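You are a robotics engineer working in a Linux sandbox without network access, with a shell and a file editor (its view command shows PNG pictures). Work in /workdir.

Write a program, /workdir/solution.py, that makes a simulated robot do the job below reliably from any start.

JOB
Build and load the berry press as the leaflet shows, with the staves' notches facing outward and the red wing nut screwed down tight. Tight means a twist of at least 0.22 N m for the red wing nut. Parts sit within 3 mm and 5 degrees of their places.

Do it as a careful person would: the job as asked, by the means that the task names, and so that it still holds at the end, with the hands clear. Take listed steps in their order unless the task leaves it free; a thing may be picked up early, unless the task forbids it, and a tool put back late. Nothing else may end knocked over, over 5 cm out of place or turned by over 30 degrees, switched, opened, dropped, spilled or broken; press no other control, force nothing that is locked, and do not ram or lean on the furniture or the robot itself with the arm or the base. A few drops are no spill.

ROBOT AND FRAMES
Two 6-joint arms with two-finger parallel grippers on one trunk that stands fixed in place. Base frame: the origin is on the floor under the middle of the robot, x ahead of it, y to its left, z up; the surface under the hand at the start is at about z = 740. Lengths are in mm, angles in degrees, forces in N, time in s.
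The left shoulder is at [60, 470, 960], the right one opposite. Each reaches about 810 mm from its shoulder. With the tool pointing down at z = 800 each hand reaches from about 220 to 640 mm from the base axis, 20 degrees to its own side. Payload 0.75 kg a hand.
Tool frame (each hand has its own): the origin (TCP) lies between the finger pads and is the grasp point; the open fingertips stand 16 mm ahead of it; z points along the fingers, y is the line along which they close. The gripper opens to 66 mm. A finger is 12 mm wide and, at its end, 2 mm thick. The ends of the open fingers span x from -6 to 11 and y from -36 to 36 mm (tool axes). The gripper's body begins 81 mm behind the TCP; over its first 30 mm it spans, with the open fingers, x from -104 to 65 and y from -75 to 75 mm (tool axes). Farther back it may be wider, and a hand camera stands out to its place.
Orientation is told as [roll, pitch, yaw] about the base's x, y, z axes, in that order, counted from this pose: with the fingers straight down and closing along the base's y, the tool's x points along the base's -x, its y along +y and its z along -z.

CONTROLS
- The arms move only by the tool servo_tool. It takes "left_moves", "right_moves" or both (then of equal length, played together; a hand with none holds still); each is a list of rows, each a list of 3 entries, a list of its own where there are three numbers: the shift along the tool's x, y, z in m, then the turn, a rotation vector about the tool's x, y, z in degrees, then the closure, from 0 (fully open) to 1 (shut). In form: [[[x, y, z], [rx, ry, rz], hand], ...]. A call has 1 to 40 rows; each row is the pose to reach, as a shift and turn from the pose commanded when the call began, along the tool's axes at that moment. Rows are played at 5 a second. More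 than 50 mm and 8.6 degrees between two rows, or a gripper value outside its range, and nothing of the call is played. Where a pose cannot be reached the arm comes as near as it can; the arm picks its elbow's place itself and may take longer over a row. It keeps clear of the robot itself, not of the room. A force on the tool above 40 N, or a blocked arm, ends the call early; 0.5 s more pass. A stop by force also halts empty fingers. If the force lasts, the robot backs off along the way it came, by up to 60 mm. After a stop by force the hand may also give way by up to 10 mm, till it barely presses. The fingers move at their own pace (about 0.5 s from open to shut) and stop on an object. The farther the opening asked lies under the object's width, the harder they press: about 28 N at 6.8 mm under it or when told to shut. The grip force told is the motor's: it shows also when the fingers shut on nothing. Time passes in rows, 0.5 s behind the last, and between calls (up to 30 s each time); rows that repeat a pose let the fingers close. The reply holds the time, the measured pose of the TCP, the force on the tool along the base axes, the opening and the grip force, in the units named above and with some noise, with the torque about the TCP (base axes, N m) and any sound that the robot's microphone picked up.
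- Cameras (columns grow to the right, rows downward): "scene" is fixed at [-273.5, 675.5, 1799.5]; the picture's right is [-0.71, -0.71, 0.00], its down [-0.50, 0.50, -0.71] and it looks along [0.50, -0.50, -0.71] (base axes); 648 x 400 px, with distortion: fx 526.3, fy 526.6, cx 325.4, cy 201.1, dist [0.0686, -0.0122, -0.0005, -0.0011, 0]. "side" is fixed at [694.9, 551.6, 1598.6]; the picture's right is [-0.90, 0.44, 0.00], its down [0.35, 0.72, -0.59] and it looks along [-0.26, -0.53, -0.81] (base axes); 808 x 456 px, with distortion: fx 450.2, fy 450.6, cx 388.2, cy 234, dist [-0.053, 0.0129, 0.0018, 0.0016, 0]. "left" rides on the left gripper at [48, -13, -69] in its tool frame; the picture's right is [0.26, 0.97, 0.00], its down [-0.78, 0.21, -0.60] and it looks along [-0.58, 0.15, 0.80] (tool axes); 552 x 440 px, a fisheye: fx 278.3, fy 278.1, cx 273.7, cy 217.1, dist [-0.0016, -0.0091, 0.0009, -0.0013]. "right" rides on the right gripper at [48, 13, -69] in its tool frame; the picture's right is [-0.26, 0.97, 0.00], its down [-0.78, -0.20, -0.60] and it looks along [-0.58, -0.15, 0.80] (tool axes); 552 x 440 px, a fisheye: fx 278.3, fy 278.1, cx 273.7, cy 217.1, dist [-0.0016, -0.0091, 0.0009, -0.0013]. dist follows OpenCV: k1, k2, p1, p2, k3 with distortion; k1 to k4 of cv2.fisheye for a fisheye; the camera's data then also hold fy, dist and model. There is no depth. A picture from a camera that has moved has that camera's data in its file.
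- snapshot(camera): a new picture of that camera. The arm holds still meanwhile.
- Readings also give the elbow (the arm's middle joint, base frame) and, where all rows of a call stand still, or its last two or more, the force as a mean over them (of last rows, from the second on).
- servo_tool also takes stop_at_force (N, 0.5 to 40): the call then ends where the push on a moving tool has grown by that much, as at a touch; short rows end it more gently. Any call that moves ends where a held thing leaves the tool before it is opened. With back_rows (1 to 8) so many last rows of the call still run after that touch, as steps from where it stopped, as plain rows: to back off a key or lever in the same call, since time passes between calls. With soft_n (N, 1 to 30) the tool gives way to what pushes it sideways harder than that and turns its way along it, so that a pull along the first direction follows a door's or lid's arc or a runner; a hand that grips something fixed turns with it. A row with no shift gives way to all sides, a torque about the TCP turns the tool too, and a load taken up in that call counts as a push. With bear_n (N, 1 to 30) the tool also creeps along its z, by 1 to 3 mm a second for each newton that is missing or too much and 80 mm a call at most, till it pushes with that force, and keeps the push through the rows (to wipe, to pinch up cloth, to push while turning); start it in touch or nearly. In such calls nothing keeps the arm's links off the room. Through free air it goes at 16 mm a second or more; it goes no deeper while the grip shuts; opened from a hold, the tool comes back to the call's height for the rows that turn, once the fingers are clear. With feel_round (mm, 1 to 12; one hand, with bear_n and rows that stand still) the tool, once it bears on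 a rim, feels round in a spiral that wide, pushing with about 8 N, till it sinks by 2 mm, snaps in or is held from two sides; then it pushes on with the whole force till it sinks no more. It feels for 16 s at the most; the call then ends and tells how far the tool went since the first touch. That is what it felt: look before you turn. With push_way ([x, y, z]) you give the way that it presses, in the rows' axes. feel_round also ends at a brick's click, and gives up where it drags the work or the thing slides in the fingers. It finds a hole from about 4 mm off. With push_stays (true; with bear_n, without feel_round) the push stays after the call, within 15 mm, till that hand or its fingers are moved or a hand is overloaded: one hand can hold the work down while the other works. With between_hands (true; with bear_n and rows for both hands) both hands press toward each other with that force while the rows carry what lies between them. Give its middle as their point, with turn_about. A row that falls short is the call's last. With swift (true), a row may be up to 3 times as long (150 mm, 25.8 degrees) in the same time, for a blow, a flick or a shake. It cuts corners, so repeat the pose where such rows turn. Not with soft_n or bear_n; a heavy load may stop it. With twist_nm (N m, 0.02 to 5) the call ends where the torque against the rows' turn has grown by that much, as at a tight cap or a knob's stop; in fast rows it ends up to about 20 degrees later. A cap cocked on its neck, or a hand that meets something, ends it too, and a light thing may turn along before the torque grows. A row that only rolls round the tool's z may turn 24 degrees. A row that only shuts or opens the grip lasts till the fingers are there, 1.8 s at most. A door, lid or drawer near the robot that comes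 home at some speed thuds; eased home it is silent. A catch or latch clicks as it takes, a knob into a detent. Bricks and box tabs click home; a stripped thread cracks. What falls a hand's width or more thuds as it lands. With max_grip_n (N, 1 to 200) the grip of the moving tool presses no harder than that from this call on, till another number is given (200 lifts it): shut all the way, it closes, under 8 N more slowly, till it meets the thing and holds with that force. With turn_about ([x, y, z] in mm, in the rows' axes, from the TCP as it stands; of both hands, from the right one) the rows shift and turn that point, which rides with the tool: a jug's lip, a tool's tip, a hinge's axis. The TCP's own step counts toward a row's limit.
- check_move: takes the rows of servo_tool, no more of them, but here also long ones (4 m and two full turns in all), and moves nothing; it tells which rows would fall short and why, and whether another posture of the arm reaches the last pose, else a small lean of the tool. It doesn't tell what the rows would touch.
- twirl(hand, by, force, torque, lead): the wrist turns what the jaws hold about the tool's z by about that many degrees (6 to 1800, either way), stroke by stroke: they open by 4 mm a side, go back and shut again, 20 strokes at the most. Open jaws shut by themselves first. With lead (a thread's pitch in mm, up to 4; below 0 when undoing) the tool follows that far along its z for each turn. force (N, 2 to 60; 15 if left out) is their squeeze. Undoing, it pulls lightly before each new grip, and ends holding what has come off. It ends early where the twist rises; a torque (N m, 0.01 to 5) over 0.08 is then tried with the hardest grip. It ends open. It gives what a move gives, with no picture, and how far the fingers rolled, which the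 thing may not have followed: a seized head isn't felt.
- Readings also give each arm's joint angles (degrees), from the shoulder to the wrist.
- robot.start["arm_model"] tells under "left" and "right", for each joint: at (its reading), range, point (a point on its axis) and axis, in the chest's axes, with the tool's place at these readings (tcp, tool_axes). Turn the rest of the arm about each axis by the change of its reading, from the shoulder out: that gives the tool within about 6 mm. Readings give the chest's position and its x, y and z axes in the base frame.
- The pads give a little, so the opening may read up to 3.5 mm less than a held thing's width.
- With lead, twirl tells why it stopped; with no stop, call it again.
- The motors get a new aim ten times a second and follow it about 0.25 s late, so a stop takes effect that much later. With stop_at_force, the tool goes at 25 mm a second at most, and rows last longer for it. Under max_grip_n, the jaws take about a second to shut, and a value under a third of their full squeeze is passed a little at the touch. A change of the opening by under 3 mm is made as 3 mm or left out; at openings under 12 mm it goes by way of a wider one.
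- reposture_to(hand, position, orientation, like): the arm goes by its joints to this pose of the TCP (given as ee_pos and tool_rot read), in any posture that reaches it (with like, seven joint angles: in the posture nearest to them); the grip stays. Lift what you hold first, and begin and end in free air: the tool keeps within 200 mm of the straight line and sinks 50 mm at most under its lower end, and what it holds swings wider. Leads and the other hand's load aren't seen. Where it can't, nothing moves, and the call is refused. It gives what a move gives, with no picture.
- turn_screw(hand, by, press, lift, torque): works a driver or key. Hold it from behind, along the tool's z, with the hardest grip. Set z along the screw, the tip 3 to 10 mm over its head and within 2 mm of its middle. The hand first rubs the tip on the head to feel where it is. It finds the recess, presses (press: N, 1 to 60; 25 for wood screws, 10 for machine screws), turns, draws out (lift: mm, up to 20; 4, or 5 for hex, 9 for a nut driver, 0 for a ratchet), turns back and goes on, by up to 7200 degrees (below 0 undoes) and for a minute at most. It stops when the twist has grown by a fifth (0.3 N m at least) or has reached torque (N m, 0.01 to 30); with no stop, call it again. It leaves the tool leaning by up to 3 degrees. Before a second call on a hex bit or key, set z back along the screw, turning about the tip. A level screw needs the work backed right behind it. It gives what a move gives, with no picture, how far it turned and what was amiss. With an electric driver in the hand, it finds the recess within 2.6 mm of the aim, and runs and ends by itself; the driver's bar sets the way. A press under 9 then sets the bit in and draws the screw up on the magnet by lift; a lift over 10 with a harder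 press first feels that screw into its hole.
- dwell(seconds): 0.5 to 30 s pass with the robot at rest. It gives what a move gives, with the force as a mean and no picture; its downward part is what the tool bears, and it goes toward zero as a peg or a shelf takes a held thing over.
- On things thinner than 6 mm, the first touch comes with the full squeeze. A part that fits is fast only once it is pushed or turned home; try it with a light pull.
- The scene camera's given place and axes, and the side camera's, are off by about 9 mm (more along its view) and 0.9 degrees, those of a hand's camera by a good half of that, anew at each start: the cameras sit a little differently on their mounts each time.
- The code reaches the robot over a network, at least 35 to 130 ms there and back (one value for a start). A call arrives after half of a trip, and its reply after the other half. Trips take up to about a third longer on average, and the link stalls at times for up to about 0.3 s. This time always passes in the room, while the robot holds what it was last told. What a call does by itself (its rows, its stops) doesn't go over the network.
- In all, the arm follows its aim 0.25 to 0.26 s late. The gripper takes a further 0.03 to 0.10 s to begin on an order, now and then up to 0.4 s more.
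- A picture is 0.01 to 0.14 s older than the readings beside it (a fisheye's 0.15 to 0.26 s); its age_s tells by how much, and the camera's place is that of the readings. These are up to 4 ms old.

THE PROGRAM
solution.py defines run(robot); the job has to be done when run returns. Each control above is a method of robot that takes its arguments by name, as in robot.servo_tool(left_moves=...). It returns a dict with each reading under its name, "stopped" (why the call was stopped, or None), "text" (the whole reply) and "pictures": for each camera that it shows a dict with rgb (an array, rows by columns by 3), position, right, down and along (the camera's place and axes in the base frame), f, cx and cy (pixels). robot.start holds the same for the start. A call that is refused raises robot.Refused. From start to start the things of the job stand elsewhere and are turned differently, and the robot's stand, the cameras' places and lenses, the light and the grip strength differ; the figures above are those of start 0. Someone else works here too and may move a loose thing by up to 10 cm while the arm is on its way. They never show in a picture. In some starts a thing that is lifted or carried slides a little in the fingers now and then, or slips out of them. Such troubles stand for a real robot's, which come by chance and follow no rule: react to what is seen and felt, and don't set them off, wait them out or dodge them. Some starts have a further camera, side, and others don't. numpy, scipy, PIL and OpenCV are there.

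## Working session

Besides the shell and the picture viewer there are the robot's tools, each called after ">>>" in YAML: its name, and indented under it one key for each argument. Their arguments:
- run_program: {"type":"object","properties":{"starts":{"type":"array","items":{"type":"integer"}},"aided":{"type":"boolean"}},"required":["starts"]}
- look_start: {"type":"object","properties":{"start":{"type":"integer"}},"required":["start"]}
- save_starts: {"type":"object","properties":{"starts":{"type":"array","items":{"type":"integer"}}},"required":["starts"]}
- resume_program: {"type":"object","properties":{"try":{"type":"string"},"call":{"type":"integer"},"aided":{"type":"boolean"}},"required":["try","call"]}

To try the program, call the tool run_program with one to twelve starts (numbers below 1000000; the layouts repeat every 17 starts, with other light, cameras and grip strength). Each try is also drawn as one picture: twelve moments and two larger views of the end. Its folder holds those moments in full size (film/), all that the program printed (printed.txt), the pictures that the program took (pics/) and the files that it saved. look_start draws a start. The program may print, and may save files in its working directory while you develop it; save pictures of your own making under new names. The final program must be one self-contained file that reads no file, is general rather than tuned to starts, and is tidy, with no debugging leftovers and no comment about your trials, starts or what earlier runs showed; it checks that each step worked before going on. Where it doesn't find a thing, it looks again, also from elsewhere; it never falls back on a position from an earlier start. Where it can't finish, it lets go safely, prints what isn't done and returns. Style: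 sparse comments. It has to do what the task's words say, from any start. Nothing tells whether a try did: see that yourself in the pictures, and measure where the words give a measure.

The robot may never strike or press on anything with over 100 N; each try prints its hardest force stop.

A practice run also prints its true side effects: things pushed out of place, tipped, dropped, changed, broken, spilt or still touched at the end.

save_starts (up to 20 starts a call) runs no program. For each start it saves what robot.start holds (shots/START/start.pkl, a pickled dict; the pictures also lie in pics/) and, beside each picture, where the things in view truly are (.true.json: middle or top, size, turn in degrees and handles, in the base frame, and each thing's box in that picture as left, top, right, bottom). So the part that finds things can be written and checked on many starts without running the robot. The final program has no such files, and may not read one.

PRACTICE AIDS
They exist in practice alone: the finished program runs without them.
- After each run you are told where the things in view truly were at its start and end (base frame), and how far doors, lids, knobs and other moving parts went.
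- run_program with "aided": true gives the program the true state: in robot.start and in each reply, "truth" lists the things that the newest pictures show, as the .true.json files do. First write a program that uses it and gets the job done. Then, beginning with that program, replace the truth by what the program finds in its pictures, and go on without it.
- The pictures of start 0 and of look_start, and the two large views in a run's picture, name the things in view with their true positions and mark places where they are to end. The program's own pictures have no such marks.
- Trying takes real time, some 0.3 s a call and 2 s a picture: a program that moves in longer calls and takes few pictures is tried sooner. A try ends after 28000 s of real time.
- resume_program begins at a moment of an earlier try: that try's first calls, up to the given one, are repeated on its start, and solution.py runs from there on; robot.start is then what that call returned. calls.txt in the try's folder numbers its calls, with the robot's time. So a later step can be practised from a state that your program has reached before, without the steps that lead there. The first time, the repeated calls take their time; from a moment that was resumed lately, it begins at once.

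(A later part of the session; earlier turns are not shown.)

```bash
cd /workdir && cat src/10_geom.py src/24_parts.py src/45_plan.py
```

```text
from collections import Counter
from copy import copy
from functools import lru_cache, partial
from itertools import product

import numpy as np
import cv2
from scipy.ndimage import maximum_filter1d
from scipy.optimize import least_squares
from scipy.spatial import ConvexHull, cKDTree
from scipy.spatial.transform import Rotation

TABLE = 740.0
EX, EY, EZ = np.eye(3)


# ---------------------------------------------------------------- geometry

def unit(v):
    v = np.asarray(v, float)
    return v / (np.linalg.norm(v, axis=-1, keepdims=True) + 1e-12)


def norm(v):
    return float(np.linalg.norm(v))


def wrap(a, period=360.0):
    return (a + period / 2) % period - period / 2


def heading(v):
    return float(np.degrees(np.arctan2(v[1], v[0])))


def polar(angle, r=1.0, z=0.0):
    return np.array([r * np.cos(np.radians(angle)), r * np.sin(np.radians(angle)), z])


def pose(x=0.0, y=0.0, z=0.0, yaw=0.0):
    T = turn(EZ * yaw)
    T[:3, 3] = x, y, z
    return T


def turn(rotvec):
    T = np.eye(4)
    T[:3, :3] = cv2.Rodrigues(np.radians(rotvec))[0]
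    return T


def motion(d):
    """Pose from a shift (mm) and a rotation vector (degrees)."""
    T = turn(d[3:])
    T[:3, 3] = d[:3]
    return T


def offset(T):
    return np.r_[T[:3, 3], Rotation.from_matrix(T[:3, :3]).as_rotvec(degrees=True)]


def inv(T):
    M = np.eye(4)
    M[:3, :3] = T[:3, :3].T
    M[:3, 3] = -T[:3, :3].T @ T[:3, 3]
    return M


def apply(T, P):
    return np.asarray(P, float) @ T[:3, :3].T + T[:3, 3]


def shifted(T, d):
    M = T.copy()
    M[:3, 3] += d
    return M


def yaw_of(T):
    return heading(T[:3, 0])


def lean_of(T):
    return float(np.degrees(np.arccos(np.clip(T[2, 2], -1, 1))))


def gap(A, B):
    """Distance and angle between two poses."""
    d = offset(inv(A) @ B)
    return norm(d[:3]), norm(d[3:])


def arc(r, y, n):
    a = np.degrees(np.arcsin(y / r))
    return [polar(b, r)[:2] for b in np.linspace(a, 180 - a, n)]


def stave_shape():
    trunk = [(a * x, b * y, z) for a in (-1, 1) for b in (-1, 1) for x, y, z in ((13.6, 6.2, 0), (14.5, 7, 5), (14.5, 7, 77.6))]
    tenon = [(14.5, -7, 77.6), (14.5, 1.6, 77.6), (14.5, 1.6, 90), (13.3, -1.8, 95), (13.3, -6.8, 95), (14.5, -7, 90)]
    s = Shape('oak').hull(trunk, step=2, sharp=40)
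    return s.hull([(a * x, y, z) for a in (-1, 1) for x, y, z in tenon], step=2, sharp=40)


def hoop_shape(Ri=67, Ro=73, H=16, L=91.5, lw=10.2, Rc=68.5, zc=7):
    s = Shape('green').lathe([(Rc, 0), (Ro, 0), (Ro, H), (Ri, H), (Ri, zc)], sharp=50)
    for side in (-1, 1):
        s.box((side * (Ro - 1), side * L), (-lw, lw), (0, H), step=2.5)
    return s


def bag_shape():
    rings = ((43.7, 13.2, 0), (48.9, 11.1, 17.6), (47.7, 10.7, 53), (45.4, 12.5, 59.1), (38, 19.5, 62))
    return Shape('berry').hull([(x, y - 29.5, z) for r, flat, z in rings for x, y in arc(r, flat, 17)], step=3, sharp=80)


def board_shape(R=53, H=13.7, ky=28, kr=7.8, kb=5.8, kh=40, y0=0.3, hr=9):
    s = Shape('beech')
    outer, inner = arc(R, y0, 25), arc(hr, y0, 5)
    for k in range(4):
        s.hull([(x, y - 26.5, z) for x, y in outer[6 * k:6 * k + 7] + inner[k:k + 2] for z in (0, H)], step=3, sharp=40,
               keep=lambda a, b: norm(a - b) < 30 or max(a[1], b[1]) < -26)
    return s.lathe([(0, H), (kb, H), (kr, kh), (0, kh)], centre=(0, ky - 26.5), step=2, hide=(1,))


def block_shape():
    return Shape('walnut').box((-11.1, 11.1), (-27.1, 27.1), (0.9, 35.1), step=2.5)


def plate_shape(R=37.6, t=5.5, rb=15.8, H=19.5, rh=7.6):
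    s = Shape('grey').lathe([(rh, t - 0.5), (R, t - 0.5), (R, t), (rb, t), (rb, H), (rh, H)], step=2.5, hide=(0,))
    return s.lathe([(rh, 0), (R - 1, 0), (R - 1, t - 1), (rh, t - 1)], weight=0)


def nut_shape(R=16.6, H=24.8, rh=6.7, L=44.5, t=5.3, z0=5.4, z1=24.4, ze=13.8, xe=33):
    s = Shape('red').lathe([(rh, 0), (R, 0), (R, H), (rh, H)], step=2.5)
    for side in (-1, 1):
        s.hull([(side * x, y, z) for y in (-t, t) for x, z in ((14, z0), (xe, z0), (L, ze), (L, z1), (14, z1))], step=2.5, sharp=50)
    return s


class Kind:
    """A kind of part, or a group of them: shape, the turn after which it looks the same, and its level as supplied."""

    def __init__(self, name, shape, period, level=TABLE, slots=(np.eye(4),)):
        self.name, self.shape, self.period, self.level = name, shape, period, level
        self.parts = [(shape, at) for at in slots]
        corners = np.vstack([apply(at, np.vstack(shape.corners)) for at in slots])
        self.middle = (corners.min(0) + corners.max(0)) / 2
        self.radius = np.linalg.norm(corners - self.middle, axis=1).max()


BAG = Kind('pulp bag', bag_shape(), 360, TABLE + 4)
STAVE = Kind('stave', stave_shape(), 360, TABLE + 8)
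HOOP = Kind('hoop', hoop_shape(), 180)
BOARD = Kind('half board', board_shape(), 360)
BLOCK = Kind('block', block_shape(), 180)
PLATE = Kind('plate', plate_shape(), 15)
NUT = Kind('wing nut', nut_shape(), 180)
BAG_PAIR = Kind('tray', BAG.shape, 180, BAG.level, [pose(yaw=a) @ pose(y=35) for a in (0, 180)])
STAVE_ROWS = Kind('rack', STAVE.shape, 360, STAVE.level, [pose(x, y) for y in (30, -30) for x in range(-88, 89, 44)])
RACK = Kind('rack', Shape().box((-117, 117), (-47, 47), (-8, 11), weight=0), 180)
TRAY = Kind('tray', Shape().box((-68, 68), (-77, 77), (-4, 12), weight=0), 180)


# ---------------------------------------------------------------- planning

class Grasp:
    """The tool's pose on a part, with the fingertip pads at a point of it."""

    def __init__(self, point, yaw, tilt, width, slack=12.0, cost=0.0, pad=(4, 0, 8), aside=(0, 0, 0)):
        self.pads = pose(*pad) @ DOWN @ turn(EY * -tilt)
        self.T = pose(*point, yaw) @ inv(self.pads)
        self.entry = pose(*aside) @ self.T
        self.width, self.opening, self.cost = width, min(width + slack, OPEN), cost


TILTS = (0, 12, -12, 24, -24, 35, -35, 40, -40, 45, -45)
GRASPS = {
    STAVE: [Grasp((0, -2.7, 87.5), yaw, tilt, 8.6, 5.5, aside=(0, -1, 0)) for yaw in (0, 180) for tilt in TILTS]
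    + [Grasp((0, y, z), yaw, tilt, 29, 7, 1.0) for y, z in ((-2, 88), (0, 83)) for yaw in (90, 270) for tilt in TILTS],
    BAG: [Grasp((x, -0.5 - x * x / 400, z), yaw, tilt, 36.5 - x * x / 200, 8, (x / 14) ** 2 + (z - 44) / 10)
          for x in (0, 19, -19, 24, -24) for z in (44, 50) for yaw in (0, 180) for tilt in TILTS],
    HOOP: [Grasp(polar(a, r, 11.5), a + yaw, tilt, width, 8, cost) for yaw in (90, 270) for tilt in TILTS[:5]
           for a, r, width, cost in [(0, 79.2, 24.5, 0)] + [(a, 70, 6, 1) for a in (36, 72, 108, 144)]]
    + [Grasp((84, 0, 11), yaw, tilt, 21, 10, 6) for yaw in (0, 180) for tilt in TILTS],
    BOARD: [Grasp((0, 1.5, 31), yaw, tilt, 15, 9) for yaw in range(0, 360, 30) for tilt in TILTS],
    BLOCK: [Grasp((0, 0, 26), 0, tilt, 56) for tilt in TILTS]
    + [Grasp((0, y, 26), 90, tilt, 24, 9, abs(y) / 20) for y in (0, 14, -14) for tilt in TILTS],
    PLATE: [Grasp((0, 0, 16), 0, tilt, 31.6, 16) for tilt in TILTS],
    NUT: [Grasp((0, 0, 15), 0, tilt, 33.2, 16) for tilt in TILTS]
    + [Grasp((0, 0, 16), yaw, tilt, 33.2, 16, 1.0) for yaw in (30, -30) for tilt in TILTS[:7]],
}
BACK = 45.0


class Thing:
    def __init__(self, kind, T):
        self.kind, self.T, self.seat, self.amiss = kind, T, None, False
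        self.failures = Counter()

    def points(self):
        return apply(self.T, self.kind.shape.skin(1.5))


class Relief:
    """The heights of all that stands on the table, widened by several margins."""

    CELL, CORNER, SIZE = 1.5, np.array([60.0, -900.0]), (600, 1200)
    MARGINS = (1.5, 3, 4.5, 7.5, 12, 18)

    def __init__(self, points):
        heights = np.full(self.SIZE, TABLE - 20, np.float32)
        np.maximum.at(heights, self.cells(points), points[:, 2])
        discs = [cv2.getStructuringElement(cv2.MORPH_ELLIPSE, (int(2 * m / self.CELL) + 1,) * 2) for m in self.MARGINS]
        self.levels = [cv2.dilate(heights, disc) + m / 2 for m, disc in zip(self.MARGINS, discs)]

    def cells(self, P):
        return tuple(np.clip((P[:, :2] - self.CORNER) / self.CELL, 0, np.subtract(self.SIZE, 1)).astype(int).T)

    def drop(self, P):
        """How far the points can sink before they meet something."""
        return (P[:, 2] - np.maximum(self.levels[0][self.cells(P)], TABLE)).min()

    def room(self, P):
        """The widest margin that all the points keep."""
        cells, room = self.cells(P), 0.0
        for margin, level in zip(self.MARGINS, self.levels):
            if (P[:, 2] <= level[cells]).any():
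                break
            room = margin
        return room


def forearm(side, q):
    """Points along the underside of the forearm."""
    T = pose(*SHOULDER[side], q[0]) @ turn(EY * q[1]) @ pose(*UPPER) @ turn(EY * q[2])
    return apply(T, [(20, y, z) for y in (-20, 0, 20) for z in range(100, 320, 20)]) - 15 * EZ


def reachable(side, T):
    w = wrist(side, T)
    if norm(w) > REACH or norm(w[:2]) < 170 or w[0] < 70:
        return False
    q = joints(side, T)
    return abs(q[3]) < 80 and 15 < q[4] < 120 and abs(q[5]) < 166


def leeway(side, T):
    """How far the hand keeps from the platform that the arms stand on."""
    return (apply(T, hand_cloud(side, OPEN)[::4])[:, ::2] - PLATFORM).max(1).min()


def lean_to_reach(side, T, point):
    """The pose, tipped toward the shoulder about a point of the tool as far as the arm's length needs."""
    pivot, axis = pose(*apply(T, point)), unit(np.cross(wrist(side, T), EZ))
    for angle in np.arange(0, 40, 0.5):
        leaned = pivot @ turn(axis * angle) @ inv(pivot) @ T
        if norm(wrist(side, leaned)) <= REACH:
            break
    return leaned


def rate(side, T, opening, relief, rise):
    """What it costs to have the fingers open at a pose, come there from behind and rise from there; inf if it can't be."""
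    lean, stretch = lean_of(T @ DOWN), norm(wrist(side, shifted(T, rise * EZ)))
    if lean > 65 or stretch > REACH or not reachable(side, T):
        return np.inf
    P, q = apply(T, hand_cloud(side, opening)), joints(side, T)
    overhead = relief.room(forearm(side, q))
    if P[:, 2].min() < TABLE + 2 or P[:len(HANDS[side].skin(7)), 2].min() < TABLE + 12 or overhead < 7.5:
        return np.inf
    room, free = relief.room(P), min(leeway(side, T), leeway(side, T @ pose(z=-BACK)))
    for back in (15, 30, BACK) if room and lean > 1 else ():
        room = min(room, relief.room(P - back * T[:3, 2]))
    if not room or free < 0:
        return np.inf
    strain = max(0, stretch - 562) / 14 + (q[5] / 200) ** 2 + max(0, 30 - q[4]) / 10
    return 9 / room + (lean / 30) ** 2 + strain + max(0, 20 - free) / 4 + (18 - overhead) / 2


def station(side, kind, T, grasp, relief, rise, period=None):
    """The best way to hold a part at a pose, among those that its symmetry allows: cost and the part's pose."""
    poses = [T @ pose(yaw=a) for a in range(0, 360, period or kind.period)]
    return min(((rate(side, P @ grasp.T, grasp.opening, relief, rise), P) for P in poses), key=lambda option: option[0])


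def skewed(side, kind, T, grasp, relief, rise):
    """The best way to take a loose block askew, so that the closing fingers turn it square."""
    poses = [(abs(a) / 8, T @ pose(yaw=a + b)) for a in (15, -15, 28, -28) for b in (0, 180)]
    return min(((extra + rate(side, P @ grasp.T, OPEN, relief, rise), P) for extra, P in poses), key=lambda option: option[0])


def route(side, start, goal, cloud, point, relief, lowest):
    """Joint angles from one tool pose up, over all that is in the way and down to another."""
    def raised(T, level):
        for _ in range(3):
            T = lean_to_reach(side, shifted(T, EZ * max(0, level - apply(T, cloud)[:, 2].min())), point)
        return T

    def column(T, level):
        low = apply(T, cloud)[:, 2].min()
        return [T] + [raised(T, z) for z in np.arange(level, low, -12)[::-1]]

    def free(T):
        return leeway(side, T) > 10 and relief.room(np.vstack([apply(T, cloud), forearm(side, joints(side, T))])) >= 12

    def drawn_in(T):
        w = wrist(side, T) * [1, 1, 0]
        return shifted(T, unit(w) * min(0, 340 - norm(w)))

    for stops in ([start, goal], [start, drawn_in(start), drawn_in(goal), goal]):
        Q = [joints(side, T) for T in stops]
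        Q = np.vstack([np.linspace(a, b, int(np.abs((b - a) * [3, 3, 3, 1, 1, 0.5]).max() / 6) + 2) for a, b in zip(Q, Q[1:])])
        line = [forward(side, q) for q in Q]
        levels = np.array([next((z for z in range(lowest, 1010, 22) if free(raised(T, z))), 1010) for T in line])
        if levels.max() < 1010:
            break
        log('NO FREE ROUTE', len(stops))  #D
    levels = maximum_filter1d(levels, 7)
    levels = np.minimum(np.maximum.accumulate(levels), np.maximum.accumulate(levels[::-1])[::-1])
    over = [raised(T, z) for T, z in zip(line, levels)]
    return [joints(side, T) for T in column(start, levels[0]) + over + column(goal, levels[-1])[::-1]]
```

```bash
cd /workdir && cat src/15_kin.py src/40_arm.py src/38_calib.py
```

```text
# ---------------------------------------------------------------- kinematics

SHOULDER = {'left': np.array([60.0, 470.0, 960.0]), 'right': np.array([60.0, -470.0, 960.0])}
DOWN = turn(EY * 180)
UPPER, FORE, HAND = np.array([59.55, 0, 300.0]), 300.0, 199.8
REACH = 590.0
PLATFORM = np.array([160.0, 838.0])  # its front face and its top


def forward(side, q):
    T = pose(*SHOULDER[side], q[0]) @ turn(EY * q[1]) @ pose(*UPPER) @ turn(EY * q[2]) @ pose(z=FORE, yaw=q[3])
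    return T @ turn(EY * q[4]) @ pose(z=HAND, yaw=q[5])


def wrist(side, T):
    return T[:3, 3] - HAND * T[:3, 2] - SHOULDER[side]


def joints(side, T):
    w, upper, bend = wrist(side, T), norm(UPPER), np.arctan2(UPPER[0], UPPER[2])
    elbow = np.arccos(np.clip((w @ w - upper ** 2 - FORE ** 2) / (2 * FORE * upper), -1, 1))
    lift = np.arctan2(np.hypot(w[0], w[1]), w[2]) - np.arctan2(FORE * np.sin(elbow), upper + FORE * np.cos(elbow))
    q = np.r_[heading(w), np.degrees([lift - bend, elbow + bend])]
    M = (inv(pose(yaw=q[0]) @ turn(EY * (q[1] + q[2]))) @ T)[:3, :3]
    return np.r_[q, heading(M[:, 2]), np.degrees(np.arccos(np.clip(M[2, 2], -1, 1))), heading(M[2] * [-1, 1, 1])]


def change(A, B):
    """Shift and turn from pose A to pose B, along the base axes."""
    return np.r_[B[:3, 3] - A[:3, 3], Rotation.from_matrix(B[:3, :3] @ A[:3, :3].T).as_rotvec(degrees=True)]


def jacobian(side, q):
    T = forward(side, q)
    return np.transpose([change(T, forward(side, q + 0.01 * e)) / 0.01 for e in np.eye(6)])


# ---------------------------------------------------------------- arms

OPEN = 66.0
SAG = np.array([0, 1.05, 0.55, 0, 0, 0])
FRICTION = np.array([0.12, 0.75, 0.4, 0.15, 0.15, 0.15])
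MOUNTS = {'left': motion(np.array([47.7, -12.55, -69.1, -31.169, -23.951, 72.437])),
          'right': motion(np.array([47.4, 12.55, -69.85, -25.687, -33.353, 100.797]))}
FAST, CARRY, SLOW, CREEP = (46, 8.2), (28, 7), (12, 4), (4, 2)


class Slipped(Exception):
    """A move was cut short, or a part left the fingers."""


class Arm:
    """One arm. Poses are true ones: the joints' offsets, sag and friction are allowed for here."""

    def __init__(self, robot, side):
        self.robot, self.side = robot, side
        self.mount, self.white = MOUNTS[side], np.zeros(3)
        self.offset = self.bias = self.way = np.zeros(6)
        self.sag, self.closure, self.command, self.synced = SAG, 0.0, None, False
        self.held = self.grasp = self.grip = self.girth = None
        self.note(robot.start)
        self.command = self.q

    def note(self, reply):
        T = np.eye(4)
        T[:3, :3] = Rotation.from_euler('xyz', reply[self.side + '_tool_rot'], degrees=True).as_matrix()
        T[:3, 3] = reply[self.side + '_ee_pos']
        self.reply, self.q = reply, joints(self.side, T @ DOWN)
        self.width, self.squeeze = reply[self.side + '_gripper_width'], reply[self.side + '_grasp_force']
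        self.force = np.array(reply[self.side + '_force'])

    @property
    def tool(self):
        return forward(self.side, self.q + self.offset)

    @property
    def askew(self):
        return gap(inv(self.grasp.T), self.grip)[1] > 12

    def sync(self):
        """Makes the commanded pose a known one."""
        T = forward(self.side, self.q - SAG) @ DOWN
        try:
            self.note(self.robot.reposture_to(hand=self.side, position=T[:3, 3].tolist(),
                                              orientation=Rotation.from_matrix(T[:3, :3]).as_euler('xyz', degrees=True).tolist()))
        except self.robot.Refused:
            return
        self.command, self.synced = joints(self.side, T @ DOWN), True

    def play(self, rows, command, **options):
        self.note(self.robot.servo_tool(**{self.side + '_moves': rows}, **options))
        self.command = command
        if self.reply['stopped']:
            log('STOPPED', self.reply['stopped'])  #D
            why, self.command, self.synced = self.reply['stopped'], self.q - SAG / 2, False
            self.sag, self.way = SAG, np.zeros(6)
            raise Slipped(why)
        if 'out of reach' in self.reply['text']:
            log('SHORT', [l[:170] for l in self.reply['text'].split('\n') if 'out of reach' in l])  #D
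            short = gap(forward(self.side, command + SAG), forward(self.side, self.q))[0]
            self.command, self.sag, self.way = self.q - SAG / 2, SAG, np.zeros(6)
            self.sync()
            if short > 14:
                raise Slipped('out of reach')

    def send(self, commands, **options):
        """Plays joint commands as rows, in as few calls as may be."""
        while commands:
            poses = [forward(self.side, q) for q in [self.command] + commands[:40]]
            n = (np.cumsum([gap(a, b)[1] for a, b in zip(poses, poses[1:])]) < 176).sum()
            steps = [offset(inv(poses[0]) @ T) for T in poses[1:n + 1]]
            self.play([[(d[:3] / 1000).tolist(), d[3:].tolist(), self.closure] for d in steps], commands[n - 1], **options)
            commands = commands[n:]

    def roll(self, angle, pace, **options):
        calls = int(abs(angle) / min(39 * pace, 190)) + 1
        rows = [[[0, 0, 0], [0, 0, float(a)], self.closure] for a in np.linspace(0, angle / calls, int(abs(angle) / calls / pace) + 2)[1:]]
        for _ in range(calls):
            self.play(rows, self.command + [0, 0, 0, 0, 0, angle / calls], **options)

    def rows(self, path, pace):
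        """Commands, a row apart, along a path of true joint angles; friction is led by its width."""
        q, line = self.q, [self.command]
        for goal in np.asarray(path) - self.offset:
            self.way = np.where(np.abs(goal - q) > 0.04, np.sign(goal - q), self.way)
            q = np.where(np.abs(goal - q) > 0.04, goal, q)
            end = q - self.sag + FRICTION * self.way
            line.extend(np.linspace(line[-1], end, int(np.abs(end - line[-1]).max() / 3) + 2)[1:])
        poses = [forward(self.side, q) for q in line]
        length = np.cumsum([0] + [max(np.divide(gap(a, b), pace)) + 1e-6 for a, b in zip(poses, poses[1:])])
        marks = np.linspace(0, length[-1], int(length[-1]) + 2)[1:]
        return list(np.transpose([np.interp(marks, length, column) for column in np.transpose(line)]))

    def follow(self, path, pace=SLOW, rest=2, **options):
        rows = self.rows(path, pace)
        self.send(rows + rows[-1:] * rest, **options)
        sag = np.clip(self.q - self.command + FRICTION * self.way, SAG - 0.6, SAG + 0.6)
        self.sag = self.sag + (sag - self.sag) * [0.5, 1, 1, 0.3, 0.3, 0.3]

    def line(self, goal, start=None):
        """Joint angles along a straight move of the tool."""
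        start = self.tool if start is None else start
        d = change(start, goal)
        steps = np.linspace(0, 1, int(norm(d[:3]) / 12) + 2)[1:]
        return [joints(self.side, shifted(pose(*start[:3, 3]) @ turn(d[3:] * s) @ pose(*-start[:3, 3]) @ start, d[:3] * s))
                for s in steps]

    def move(self, goal, pace=SLOW, **options):
        self.follow(self.line(goal), pace, **options)

    def miss(self, goal, point):
        return np.r_[apply(goal, point) - apply(self.tool, point), change(self.tool, goal)[3:]]

    def settle(self, goal, point=np.zeros(3), within=0.5):
        """Brings a point that rides with the tool to its place."""
        for _ in range(3):
            d = self.miss(goal, point)
            if norm(d[:2]) < 3.5 and abs(d[2]) < 2 and norm(d[3:5]) < 1.2:
                break
            self.move(goal)
        self.steer(goal, point, within)

    def steer(self, goal, point, within):
        """Takes out what the point is off sideways, by the wrist, which has the least friction."""
        for _ in range(4):
            d = self.miss(goal, point)
            if norm(d[:2]) < within and abs(d[5]) < 0.8:
                break
            J = jacobian(self.side, self.q + self.offset)
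            J[:3] += np.cross(np.radians(J[3:].T), self.tool[:3, :3] @ point).T
            weight = np.array([3, 3, 0.2, 0.3, 0.3, 1])
            dq = np.linalg.lstsq(J[:, 3:] * weight[:, None], d * weight, rcond=None)[0]
            self.way = self.way * [0, 0, 0, 1, 1, 1]
            self.follow([self.q + self.offset + np.r_[0, 0, 0, np.clip(dq, -2, 2)]], rest=1)
        log('settled', self.miss(goal, point))  #D

    def ease(self):
        """Takes the strain off the joints, where the hand is."""
        self.sag, self.way = SAG, np.zeros(6)
        self.send(self.rows([self.q + self.offset], SLOW))

    def open(self, width=OPEN):
        self.held, self.closure = None, 1 - min(width, OPEN) / OPEN
        for _ in range(3):
            try:
                return self.send([self.command] * 3, max_grip_n=200)
            except Slipped:
                self.sync()

    def close(self, force):
        self.closure = 1.0
        self.send([self.command] * 3, max_grip_n=force)

    def picture(self):
        return self.robot.snapshot(camera=self.side)['pictures'][self.side]

    def view(self, pic=None, q=None, width=None):
        q = self.q if q is None else q
        view = View(pic or self.picture(), forward(self.side, q + self.offset), self.mount, self.white,
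                    fingers(width or self.width, held=True, seen=0))
        view.side, view.q = self.side, q
        return view

    def adopt(self, view):
        """Takes the tool pose that a fit has found."""
        self.offset = joints(self.side, view.tool) - view.q

    def tune_camera(self, shots):
        """The table's colour, and the camera's place as the open fingers show it."""
        grid = np.mgrid[60:500:6, 20:200:6].reshape(2, -1).T
        samples = []
        for pic, q in shots:
            view = self.view(pic, q)
            P = view.on_level(grid, TABLE)
            u, v = grid[view.lens.inside(grid) & (P[:, 0] > 300) & (P[:, 0] < 620) & (np.abs(P[:, 1]) < 560)].T
            samples.append(np.log(pic['rgb'][v, u] + 10.0))
        self.white = np.median(np.vstack(samples), 0)
        mean = dict(shots[0][0], rgb=np.mean([pic['rgb'] for pic, _ in shots], 0))
        fits = []
        for depth in (0, -6, 6):
            view, pair = View(mean, np.eye(4), MOUNTS[self.side] @ pose(z=depth), self.white), fingers(self.width)
            fit(view, pair, (4, 4, 4, 0.35, 0.35, 0.35), reach=36)
            fits.append((min(finger.score for finger in pair), view.camera))
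        self.mount = max(fits, key=lambda f: f[0])[1]
        log(self.side, 'mount', change(MOUNTS[self.side], self.mount), [round(f[0], 2) for f in fits])  #D


def sight_base(view, tool_sigma, facing=None):
    """The best match of the base in a view, as (merit, pose), or None; the view's tool pose is left as it was."""
    tool, best = view.tool, None
    yaws, turns = (range(0, 120, 12), (0, 120, 240)) if facing is None else ([facing], [0])
    for p, _, scale in blobs(view, 'green', TABLE + FLOOR, 7000):
        found = hunt(view, PRESS[:1], [pose(p[0], p[1], TABLE, yaw) for yaw in yaws], 40 / scale)
        found = found and hunt(view, PRESS[:1], [found[0][1] @ pose(yaw=yaw) for yaw in span(12, 4)], 12 / scale)
        for yaw in turns if found and found[0][0] > 0.1 else ():
            body = Body(PRESS, found[0][1] @ pose(yaw=yaw), (12, 12, 0, 0, 0, 3))
            fit(view, [body], tool_sigma, reach=16)
            view.tool = tool
            if body.score > 0.55 and (best is None or body.score > best[1].score):
                best = (found[0][0] * body.score, body)
    return best and (best[0], best[1].T)


def calibrate(views):
    """The base's pose and both arms' joint offsets that agree with the survey's pictures."""
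    loose = (10, 10, 10, 2.5, 2.5, 2.5)
    sightings = [(view, *found) for view in views for found in [sight_base(view, loose)] if found]
    if not sightings:
        return None, None

    def backing(T):
        return [(view, merit, S) for view, merit, S in sightings
                if norm(S[:3, 3] - T[:3, 3]) < 120 and abs(wrap(yaw_of(S) - yaw_of(T))) < 17]
    sightings = max((backing(T) for _, _, T in sightings), key=lambda group: sum(merit for _, merit, _ in group))
    seen = []
    for view, _, T in sightings:
        fit(view, [Body(PRESS, T)], loose, reach=12)
        scatter = 9 * np.linalg.inv(view.knowledge) + np.diag([2, 2, 2, 0.4, 0.4, 0.4]) ** 2
        seen.append((view, inv(T) @ view.tool, np.linalg.cholesky(np.linalg.inv(scatter)).T))

    def unpack(x):
        return pose(x[0], x[1], TABLE, x[2]), dict(zip(SHOULDER, x[3:].reshape(2, 6)))

    def misses(x):
        base, offsets = unpack(x)
        return np.concatenate([weight @ change(forward(view.side, view.q + offsets[view.side]), base @ tool)
                               for view, tool, weight in seen] + [x[3:] / 2])
    T = sightings[0][2]
    return unpack(least_squares(misses, np.r_[T[:2, 3], yaw_of(T), np.zeros(12)], loss='soft_l1', f_scale=2).x)
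```

```bash
cd /workdir && cat src/30_view.py src/32_colours.py src/35_fit.py src/37_find.py
```

```text
# ---------------------------------------------------------------- pictures

class Lens:
    def __init__(self, pic):
        self.f = np.array([pic['f'], pic.get('fy', pic['f'])])
        self.c = np.array([pic['cx'], pic['cy']])
        self.k = np.asarray(pic.get('dist', np.zeros(5)), float)
        self.fisheye = pic.get('model') == 'fisheye'
        self.size = np.array(pic['rgb'].shape[1::-1])

    def project(self, Q):
        k = self.k
        r = np.hypot(Q[..., 0], Q[..., 1]) + 1e-9
        if self.fisheye:
            a = np.minimum(np.arctan2(r, Q[..., 2]), 1.5)
            m = a * (1 + a ** 2 * (k[0] + a ** 2 * (k[1] + a ** 2 * (k[2] + a ** 2 * k[3]))))
        else:
            a = np.minimum(r / np.maximum(Q[..., 2], 1e-3), 1.5)
            m = a * (1 + a ** 2 * (k[0] + a ** 2 * k[1]))
        return Q[..., :2] * (m / r)[..., None] * self.f + self.c

    def rays(self, uv):
        K = np.array([[self.f[0], 0, self.c[0]], [0, self.f[1], self.c[1]], [0, 0, 1]])
        undistort = cv2.fisheye.undistortPoints if self.fisheye else cv2.undistortPoints
        xy = undistort(np.asarray(uv, float).reshape(-1, 1, 2), K, self.k).reshape(-1, 2)
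        return unit(np.c_[xy, np.ones(len(xy))])

    def inside(self, uv, margin=3):
        ok = (uv > margin).all(-1) & (uv < self.size - 1 - margin).all(-1)
        return ok & (np.linalg.norm((uv - self.c) / self.f, axis=-1) < 1.0) if self.fisheye else ok


def camera_pose(pic):
    T = np.eye(4)
    T[:3, :3] = Rotation.from_matrix(np.array([pic['right'], pic['down'], pic['along']]).T).as_matrix()
    T[:3, 3] = pic['position']
    return T


def sample(image, uv):
    uv = np.asarray(uv, np.float32)
    flat = uv.reshape(-1, 2)
    rows = -(-len(flat) // 1024)
    grid = np.resize(flat, (max(rows, 1), 1024, 2)) if len(flat) else np.zeros((1, 1024, 2), np.float32)
    out = cv2.remap(image, grid, None, cv2.INTER_LINEAR, borderMode=cv2.BORDER_REPLICATE)
    return out.reshape(-1, *image.shape[2:])[:len(flat)].reshape(*uv.shape[:-1], *image.shape[2:])


def above(x, level, soft):
    return np.clip((x - level) / (2 * soft) + 0.5, 0, 1)


def between(x, low, high, soft):
    return above(x, low, soft) - above(x, high, soft)


# Tones are logarithms, counted from the table's colour.
COLOURS = {
    'green': lambda light, red, blue: above(-red, 0.22, 0.08),
    'dark': lambda light, red, blue: above(-light, 0.5, 0.25),
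    'steel': lambda light, red, blue: 0.5 + 0 * light,
    'oak': lambda light, red, blue: above(red, 0.16, 0.05) * above(-blue, 0.1, 0.06),
    'glossy oak': lambda light, red, blue: between(red, 0.13, 0.6, 0.07),
    'tan': lambda light, red, blue: above(red, 0.05, 0.08) * (1 - above(red + blue, 0.42, 0.08)),
    'walnut': lambda light, red, blue: between(red, 0.19, 0.55, 0.05) * between(blue, -0.3, 0.08, 0.05),
    'pale walnut': lambda *tones: np.maximum(COLOURS['walnut'](*tones), 0.6 * COLOURS['tan'](*tones)),
    'red': lambda light, red, blue: above(red - blue, 0.4, 0.1) * above(red, 0.55, 0.1),
    'berry': lambda light, red, blue: between(red, 0.08, 0.74, 0.05) * above(blue - np.minimum(0.4 * red, 0.1), 0.03, 0.05),
    'pale berry': lambda light, red, blue: np.maximum(above(red, 0.05, 0.1) * above(red + blue, 0.15, 0.15),
                                                      0.7 * above(red, -0.16, 0.06)),
    'beech': lambda light, red, blue: above(red - blue + np.maximum(0.17 * light, 0.35 * light), 0.085, 0.07) * above(-red, -0.21, 0.04),
    'grey': lambda light, red, blue: above(blue - red, 0.11, 0.05) * between(red, -0.2, 0.08, 0.04),
    'table': lambda light, red, blue: between(red, -0.08, 0.1, 0.02) * between(blue, -0.18, 0.11, 0.02) * above(light, -0.9, 0.1),
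    'paper': lambda light, red, blue: above(blue - red, 0.16, 0.04) * above(light, -0.5, 0.1),
}


class View:
    """A picture, with its camera's mount on the tool and the tool's estimated pose."""

    def __init__(self, pic, tool, mount, white=np.zeros(3), own=()):
        self.pic, self.lens = pic, Lens(pic)
        self.tool, self.mount, self.own = tool, mount, list(own)
        logs = np.log(cv2.GaussianBlur(pic['rgb'].astype(np.float32), (0, 0), 0.6) + 10) - np.float32(white)
        r, g, b = np.moveaxis(logs, 2, 0)
        self.tones = np.dstack([(r + g + b) / 3, r - g, b - g])
        self.masks = {}

    @property
    def camera(self):
        return self.tool @ self.mount

    def project(self, P):
        return self.lens.project(apply(inv(self.camera), P))

    def on_level(self, uv, z):
        D = self.lens.rays(uv) @ self.camera[:3, :3].T
        eye = self.camera[:3, 3]
        return eye + D * ((z - eye[2]) / np.minimum(D[:, 2], -1e-3))[:, None]

    def mask(self, colour):
        if colour not in self.masks:
            self.masks[colour] = COLOURS[colour](*np.moveaxis(self.tones, 2, 0)).astype(np.float32)
        return self.masks[colour]

    def clear(self):
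        """1 where the picture shows neither the lens's rim nor the hand."""
        if 'clear' not in self.masks:
            mask = self.lens.inside(np.dstack(np.meshgrid(*map(np.arange, self.lens.size))), 0).astype(np.float32)
            for shape, T, _ in solids(self, []):
                for corners in shape.cover.corners:
                    P = (corners + (corners[:, None] - corners) * np.linspace(0, 1, 6)[:, None, None, None]).reshape(-1, 3)
                    cv2.fillConvexPoly(mask, cv2.convexHull(self.project(apply(T, P)).astype(np.int32)), 0)
            self.masks['clear'] = mask
        return self.masks['clear']


class Body:
    """Shapes whose common pose a fit may change by about sigma, along and about the axes of a pivot."""

    def __init__(self, parts, T, sigma=0.0, held=False, pivot=None, seen=1.0):
        self.parts = [(parts, np.eye(4))] if isinstance(parts, Shape) else parts
        self.held, self.seen, self.prior = held, seen, T
        self.pivot = pivot if pivot is not None else np.eye(4) if held else pose(*T[:3, 3], yaw_of(T))
        self.sigma = np.maximum(np.broadcast_to(sigma, 6), 1e-3)
        self.d = np.zeros(6)
        self.score, self.count, self.spread = 0.0, 0, self.sigma

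    @property
    def T(self):
        return self.pivot @ motion(self.d) @ inv(self.pivot) @ self.prior

    def placed(self, view):
        return view.tool @ self.T if self.held else self.T


def solids(view, bodies):
    return [(shape, body.placed(view) @ at, body.seen) for body in bodies + view.own for shape, at in body.parts]


def covered(eye, P, things):
    hidden = np.zeros(len(P), bool)
    for shape, T, seen in things:
        M = inv(T)
        hidden[~hidden] = (shape if seen else shape.cover).hides(apply(M, eye), apply(M, P[~hidden]))
    return hidden


class Trace:
    """The edge points of one shape that a view shows, and the steps in the picture near them."""

    def __init__(self, view, shape, T, things, cropped=True):
        eye = view.camera[:3, 3]
        E = shape.outline(apply(inv(T), eye))
        E[:, :9] = np.c_[apply(T, E[:, :3]), E[:, 3:6] @ T[:3, :3].T, E[:, 6:9] @ T[:3, :3].T]
        E = E[view.lens.inside(view.project(E[:, :3]))] if cropped else E[np.abs(E[:, 6:9]).sum(1) > 0]
        E = E[~covered(eye, E[:, :3], things)]
        self.colour, self.P, self.uv = shape.colour, E[:, :3], view.project(E[:, :3])
        along = view.project(self.P + 0.1 * E[:, 3:6]) - self.uv
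        self.normal = unit(along) @ [[0, 1], [-1, 0]]
        self.normal[((view.project(self.P + 0.1 * E[:, 6:9]) - self.uv) * self.normal).sum(1) < 0] *= -1
        self.weight = E[:, 9] * np.minimum(1, np.linalg.norm(along, axis=1) / 0.07)
        self.rim = np.abs(E[:, 6:9]).sum(1) > 0
        if self.rim.any():
            beyond = eye + 1500 * view.lens.rays((self.uv + 2.5 * self.normal)[self.rim]) @ view.camera[:3, :3].T
            self.rim[self.rim] = ~covered(eye, beyond, [t for t in things if t[0].colour == shape.colour])

    def search(self, view, reach):
        s = np.arange(-reach - 4, reach + 5.0)
        line = self.uv[:, None] + s[:, None] * self.normal[:, None]
        side = (self.normal @ [[0, 1], [-1, 0]])[:, None] * 1.2
        tones = sum(sample(view.tones, line + k * side) for k in (-1, 0, 1)) / 3
        step = np.linalg.norm((tones[:, 2:] - tones[:, :-2]) * [1.0, 1.5, 1.5], axis=2)
        a, b, c = step[:, 2:-4], step[:, 3:-3], step[:, 4:-2]
        self.place = s[4:-4] + np.clip(0.5 * (a - c) / np.minimum(a - 2 * b + c, -1e-6), -0.5, 0.5)
        self.strength = np.where((b >= a) & (b > c) & (b > 0.025), b ** 2 / (b ** 2 + 0.07 ** 2), 0)
        m = sample(view.mask(self.colour), line)
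        inner, outer = (m[:, 1:-7] + m[:, 2:-6]) / 2, (m[:, 6:-2] + m[:, 7:-1]) / 2
        self.strength *= np.where(self.rim[:, None], (0.02 + inner) * (1 - 0.9 * outer), 0.4 * (0.05 + inner * outer))
        self.strength *= view.lens.inside(line[:, 4:-4], 2)

    def pull(self, view, X, width):
        """How far off the nearby steps lie, how well they match, and how that changes with each point."""
        now = view.project(X)
        miss = self.place - ((now - self.uv) * self.normal).sum(1)[:, None]
        like = self.strength * np.exp(-0.5 * (miss / width) ** 2)
        total = like.sum(1)
        grad = np.stack([((view.project(X + 0.1 * e) - now) * self.normal).sum(1) for e in np.eye(3)], 1) / 0.1
        return (like * miss).sum(1) / (total + 1e-9), total, grad


def fit(view, bodies, tool_sigma=0.0, reach=10, finest=0.8):
    """Moves the bodies and the view's tool pose till the bodies' edges lie on the picture's."""
    hand = Body([], view.tool, tool_sigma, pivot=pose(*view.tool[:3, 3]))
    watched = [b for b in bodies if b.seen]
    free = [hand] + [b for b in watched if b.sigma.max() > 0.01]
    stiffness = np.concatenate([b.sigma ** -2.0 for b in free])
    width = reach / 2
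    while True:
        things, traces = solids(view, bodies), []
        for b in watched:
            for shape, at in b.parts:
                trace = Trace(view, shape, b.placed(view) @ at, things)
                trace.search(view, int(2.5 * width) + 1)
                traces.append((b, trace, apply(inv(b.placed(view)), trace.P)))
        for w in np.maximum(width * np.array([1, 1, 0.8, 0.65, 0.55]), finest):
            H, g = np.diag(stiffness), -stiffness * np.concatenate([b.d for b in free])
            for b in watched:
                b.count = b.matched = 1e-9
            for b, trace, P in traces:
                X = apply(b.placed(view), P)
                miss, total, grad = trace.pull(view, X, w)
                weight = trace.weight * np.where(trace.rim, 1, min(1, (1.5 / w) ** 2))
                trust = weight * total / (total + 0.08)
                b.count, b.matched = b.count + weight.sum(), b.matched + trust.sum()
                trust *= b.seen * np.minimum(1, 0.25 + total) / (4 * min(w, 2.5) ** 2)
                J = np.zeros((len(X), len(g)))
                for i, f in enumerate(free):
                    if f is b or (f is hand and not b.held):
                        G = view.tool @ f.pivot if f.held else f.pivot
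                        arm = np.radians(np.cross(X - apply(G, f.d[:3]), grad))
                        J[:, 6 * i:6 * i + 6] = np.c_[grad @ G[:3, :3], arm @ G[:3, :3]] * (1 if f is b else -1)
                H += J.T @ (J * trust[:, None])
                g += J.T @ (trust * miss)
            for b, step in zip(free, np.linalg.solve(H, g).reshape(-1, 6)):
                b.d = b.d + step
            view.tool = hand.T
        if width <= finest:
            break
        width = max(width * 0.5, finest)
    for b in watched:
        b.score = b.matched / (b.count + 1)
    for b, spread in zip(free, np.sqrt(np.diag(np.linalg.inv(H))).reshape(-1, 6)):
        b.spread = spread
    view.score = sum(b.matched for b in watched if not b.held) / sum([1] + [b.count for b in watched if not b.held])
    view.spread, view.knowledge = hand.spread, np.linalg.inv(np.linalg.inv(H)[:6, :6]) - np.diag(stiffness[:6])


def hunt(view, parts, starts, reach):
    """For each start pose, the nearby level shift at which the outline best fences in the parts' colour."""
    colour = parts[0][0].colour
    blur = max(1.0, reach / 12)
    mask = cv2.GaussianBlur(view.mask(colour), (0, 0), blur)
    clear = view.clear()
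    grid = np.stack(np.meshgrid(*[np.linspace(-reach, reach, 13)] * 2), -1).reshape(-1, 1, 2)
    found = []
    for T in starts:
        things = [(shape, T @ at, 1) for shape, at in parts]
        traces = [Trace(view, shape, at, things, False) for shape, at, _ in things]
        uv, normal = (np.vstack([getattr(t, name)[t.rim] for t in traces]) for name in ('uv', 'normal'))
        if len(uv) < 8:
            continue
        every = len(uv) // 120 + 1
        uv, normal = uv[::every] + grid, normal[::every] * 1.8 * blur
        match = ((sample(mask, uv - normal) - sample(mask, uv + normal)) * sample(clear, uv)).mean(1)
        middle = apply(T, parts[0][0].ball()[0])
        moved = view.on_level(view.project(middle) + grid[match.argmax()], middle[2])[0]
        found.append((match.max(), shifted(T, moved - middle)))
    return sorted(found, key=lambda f: -f[0])


def swing(view, body, steps):
    """Starts a body at that one of a grid of motions at which its outline best fences in its colour."""
    shape, frame = body.parts[0][0], view.tool @ body.pivot if body.held else body.pivot
    trace = Trace(view, shape, body.placed(view), solids(view, [body]))
    if trace.rim.sum() < 8:
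        return
    every = np.flatnonzero(trace.rim)[::trace.rim.sum() // 150 + 1]
    P, normal, weight = apply(inv(frame), trace.P[every]), trace.normal[every], trace.weight[every]
    mask, D = cv2.GaussianBlur(view.mask(shape.colour), (0, 0), 1.5), np.array(list(product(*steps)), float)
    turns = Rotation.from_rotvec(D[:, 3:], degrees=True).as_matrix()
    uv = view.project(apply(frame, P @ turns.transpose(0, 2, 1) + D[:, None, :3]))
    match = (sample(mask, uv - 2.5 * normal) - sample(mask, uv + 2.5 * normal)) @ weight / weight.sum()
    body.d = D[np.argmax(match - 0.01 * np.linalg.norm(D / body.sigma, axis=1))]


def span(reach, step):
    return np.arange(-reach, reach + step / 2, step)


def blobs(view, colour, level, least):
    """Where the patches of a colour lie at that level, and their areas in square millimetres."""
    mask = cv2.morphologyEx((view.mask(colour) * view.clear() > 0.5).astype(np.uint8), cv2.MORPH_OPEN, np.ones((3, 3)))
    _, _, stats, middles = cv2.connectedComponentsWithStats(mask)
    found = []
    for pixels, uv in zip(stats[1:, cv2.CC_STAT_AREA], middles[1:]):
        p = view.on_level(uv, level)[0]
        scale = norm(p - view.camera[:3, 3]) / view.lens.f[0]
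        if pixels * scale ** 2 > least and pixels > 40 and 120 < p[0] < 800 and abs(p[1]) < 750:
            found.append((p, pixels * scale ** 2, scale))
    return found


def merit(view, body):
    """How well a fitted body matches: its edges, the colour they fence in, and how much of it is in view."""
    things, eye = solids(view, [body]), view.camera[:3, 3]
    steps, shown = [[0]], []
    for shape, T, _ in things[:len(body.parts)]:
        trace, mask = Trace(view, shape, T, things), view.mask(shape.colour)
        steps.append((sample(mask, trace.uv - 3 * trace.normal) - sample(mask, trace.uv + 3 * trace.normal))[trace.rim])
        uv = view.project(apply(T, shape.skin(6)))
        shown.append((sample(view.clear(), uv) * view.lens.inside(uv)).mean())
    return body.score * np.concatenate(steps).mean() * np.mean(shown)


def appraise(view, kind, T, reach):
    """A body of that kind fitted near a pose on its level, with its merit."""
    tool, body = view.tool, Body(kind.parts, T, (8, 8, 0, 0, 0, 10))
    fit(view, [body], (0, 0, 3, 0.3, 0.3, 0), reach)
    body.view, body.merit = view, merit(view, body) + max(0, body.score - 0.55)
    view.tool = tool
    return body


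def spot(view, kind):
    """Bodies of a kind that the view shows on their level."""
    for p, area, scale in blobs(view, kind.shape.colour, kind.level + kind.middle[2], 0.35 * kind.radius ** 2):
        if area > 12 * kind.radius ** 2 or scale > 2.0:
            continue
        starts = [pose(p[0], p[1], kind.level, yaw) for yaw in range(0, kind.period, 15)]
        tried = []
        for match, T in hunt(view, kind.parts, starts, min(0.8 * kind.radius, 50) / scale):
            if match < 0.12 or len(tried) == 3:
                break
            if all(abs(wrap(yaw_of(T) - yaw_of(S), kind.period)) > 35 for S in tried):
                tried.append(T)
                T = hunt(view, kind.parts, [T @ pose(yaw=a) for a in (-6, 0, 6)], 12)[0][1]
                yield appraise(view, kind, T, int(3 + 6 / scale))


def spot_group(views, group, shifts):
    """The best match of a group of parts; as a row also matches when shifted by a part, the views vote on that."""
    found = sorted((body for view in views for body in spot(view, group)), key=lambda b: -b.merit)
    if not found:
        return None
    witnesses = list(dict.fromkeys(b.view for b in found if norm(b.T[:3, 3] - found[0].T[:3, 3]) < 100))[:4]
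    votes = [[appraise(view, group, found[0].T @ pose(x), 10) for view in witnesses] for x in shifts]
    return max(max(votes, key=lambda bodies: sum(b.merit for b in bodies)), key=lambda b: b.merit)


def table_front(views):
    """How near a thing may stand: a little behind the last edge across the table that is neither a seam nor a shadow."""
    across = np.arange(150, 400, 1.5)
    P, rows = np.stack(np.meshgrid(across, np.arange(-560, 560, 8.0), TABLE), -1)[:, :, 0], []
    for view in views:
        uv = view.project(P)
        sees = (sample(view.clear(), uv) > 0.99) & (np.linalg.norm(P - view.camera[:3, 3], axis=2) < 480)
        tones = cv2.blur(sample(view.tones, uv), (1, 5)) * [0.5, 3, 3]
        sharp = maximum_filter1d(np.linalg.norm(tones[:, 8:-5] - tones[:, 5:-8], axis=2), 7, axis=1)
        lasting = np.linalg.norm(tones[:, 13:] - tones[:, :-13], axis=2)
        rows.append(np.ma.array(np.minimum(sharp, lasting), mask=~(sees[:, 13:] & sees[:, :-13])))
    step = np.ma.median(np.ma.vstack(rows), 0).filled(0)
    return across[5:-8][step >= 0.75 * step.max()][-1] + 20


def walls(views):
    """Points of the table where the leaflet or a wall stands."""
    P = np.stack(np.meshgrid(np.arange(564, 900, 6.0), np.arange(-800, 800, 6.0), TABLE), -1)[:, :, 0]
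    wood, paper = np.zeros((2, *P.shape[:2]))
    for view in views:
        uv = view.project(P)
        sees = sample(view.clear(), uv) * view.lens.inside(uv) * (np.linalg.norm(P - view.camera[:3, 3], axis=2) < 750)
        wood += sees * sample(view.mask('table'), uv)
        paper += sees * sample(view.mask('paper'), uv)
    _, labels, stats, _ = cv2.connectedComponentsWithStats((paper > np.maximum(wood, 0.7)).astype(np.uint8))
    large = ((labels > 0) & (stats[labels, cv2.CC_STAT_AREA] > 300)).astype(np.uint8)
    return P[cv2.morphologyEx(large, cv2.MORPH_CLOSE, np.ones((9, 9))) > 0]
```

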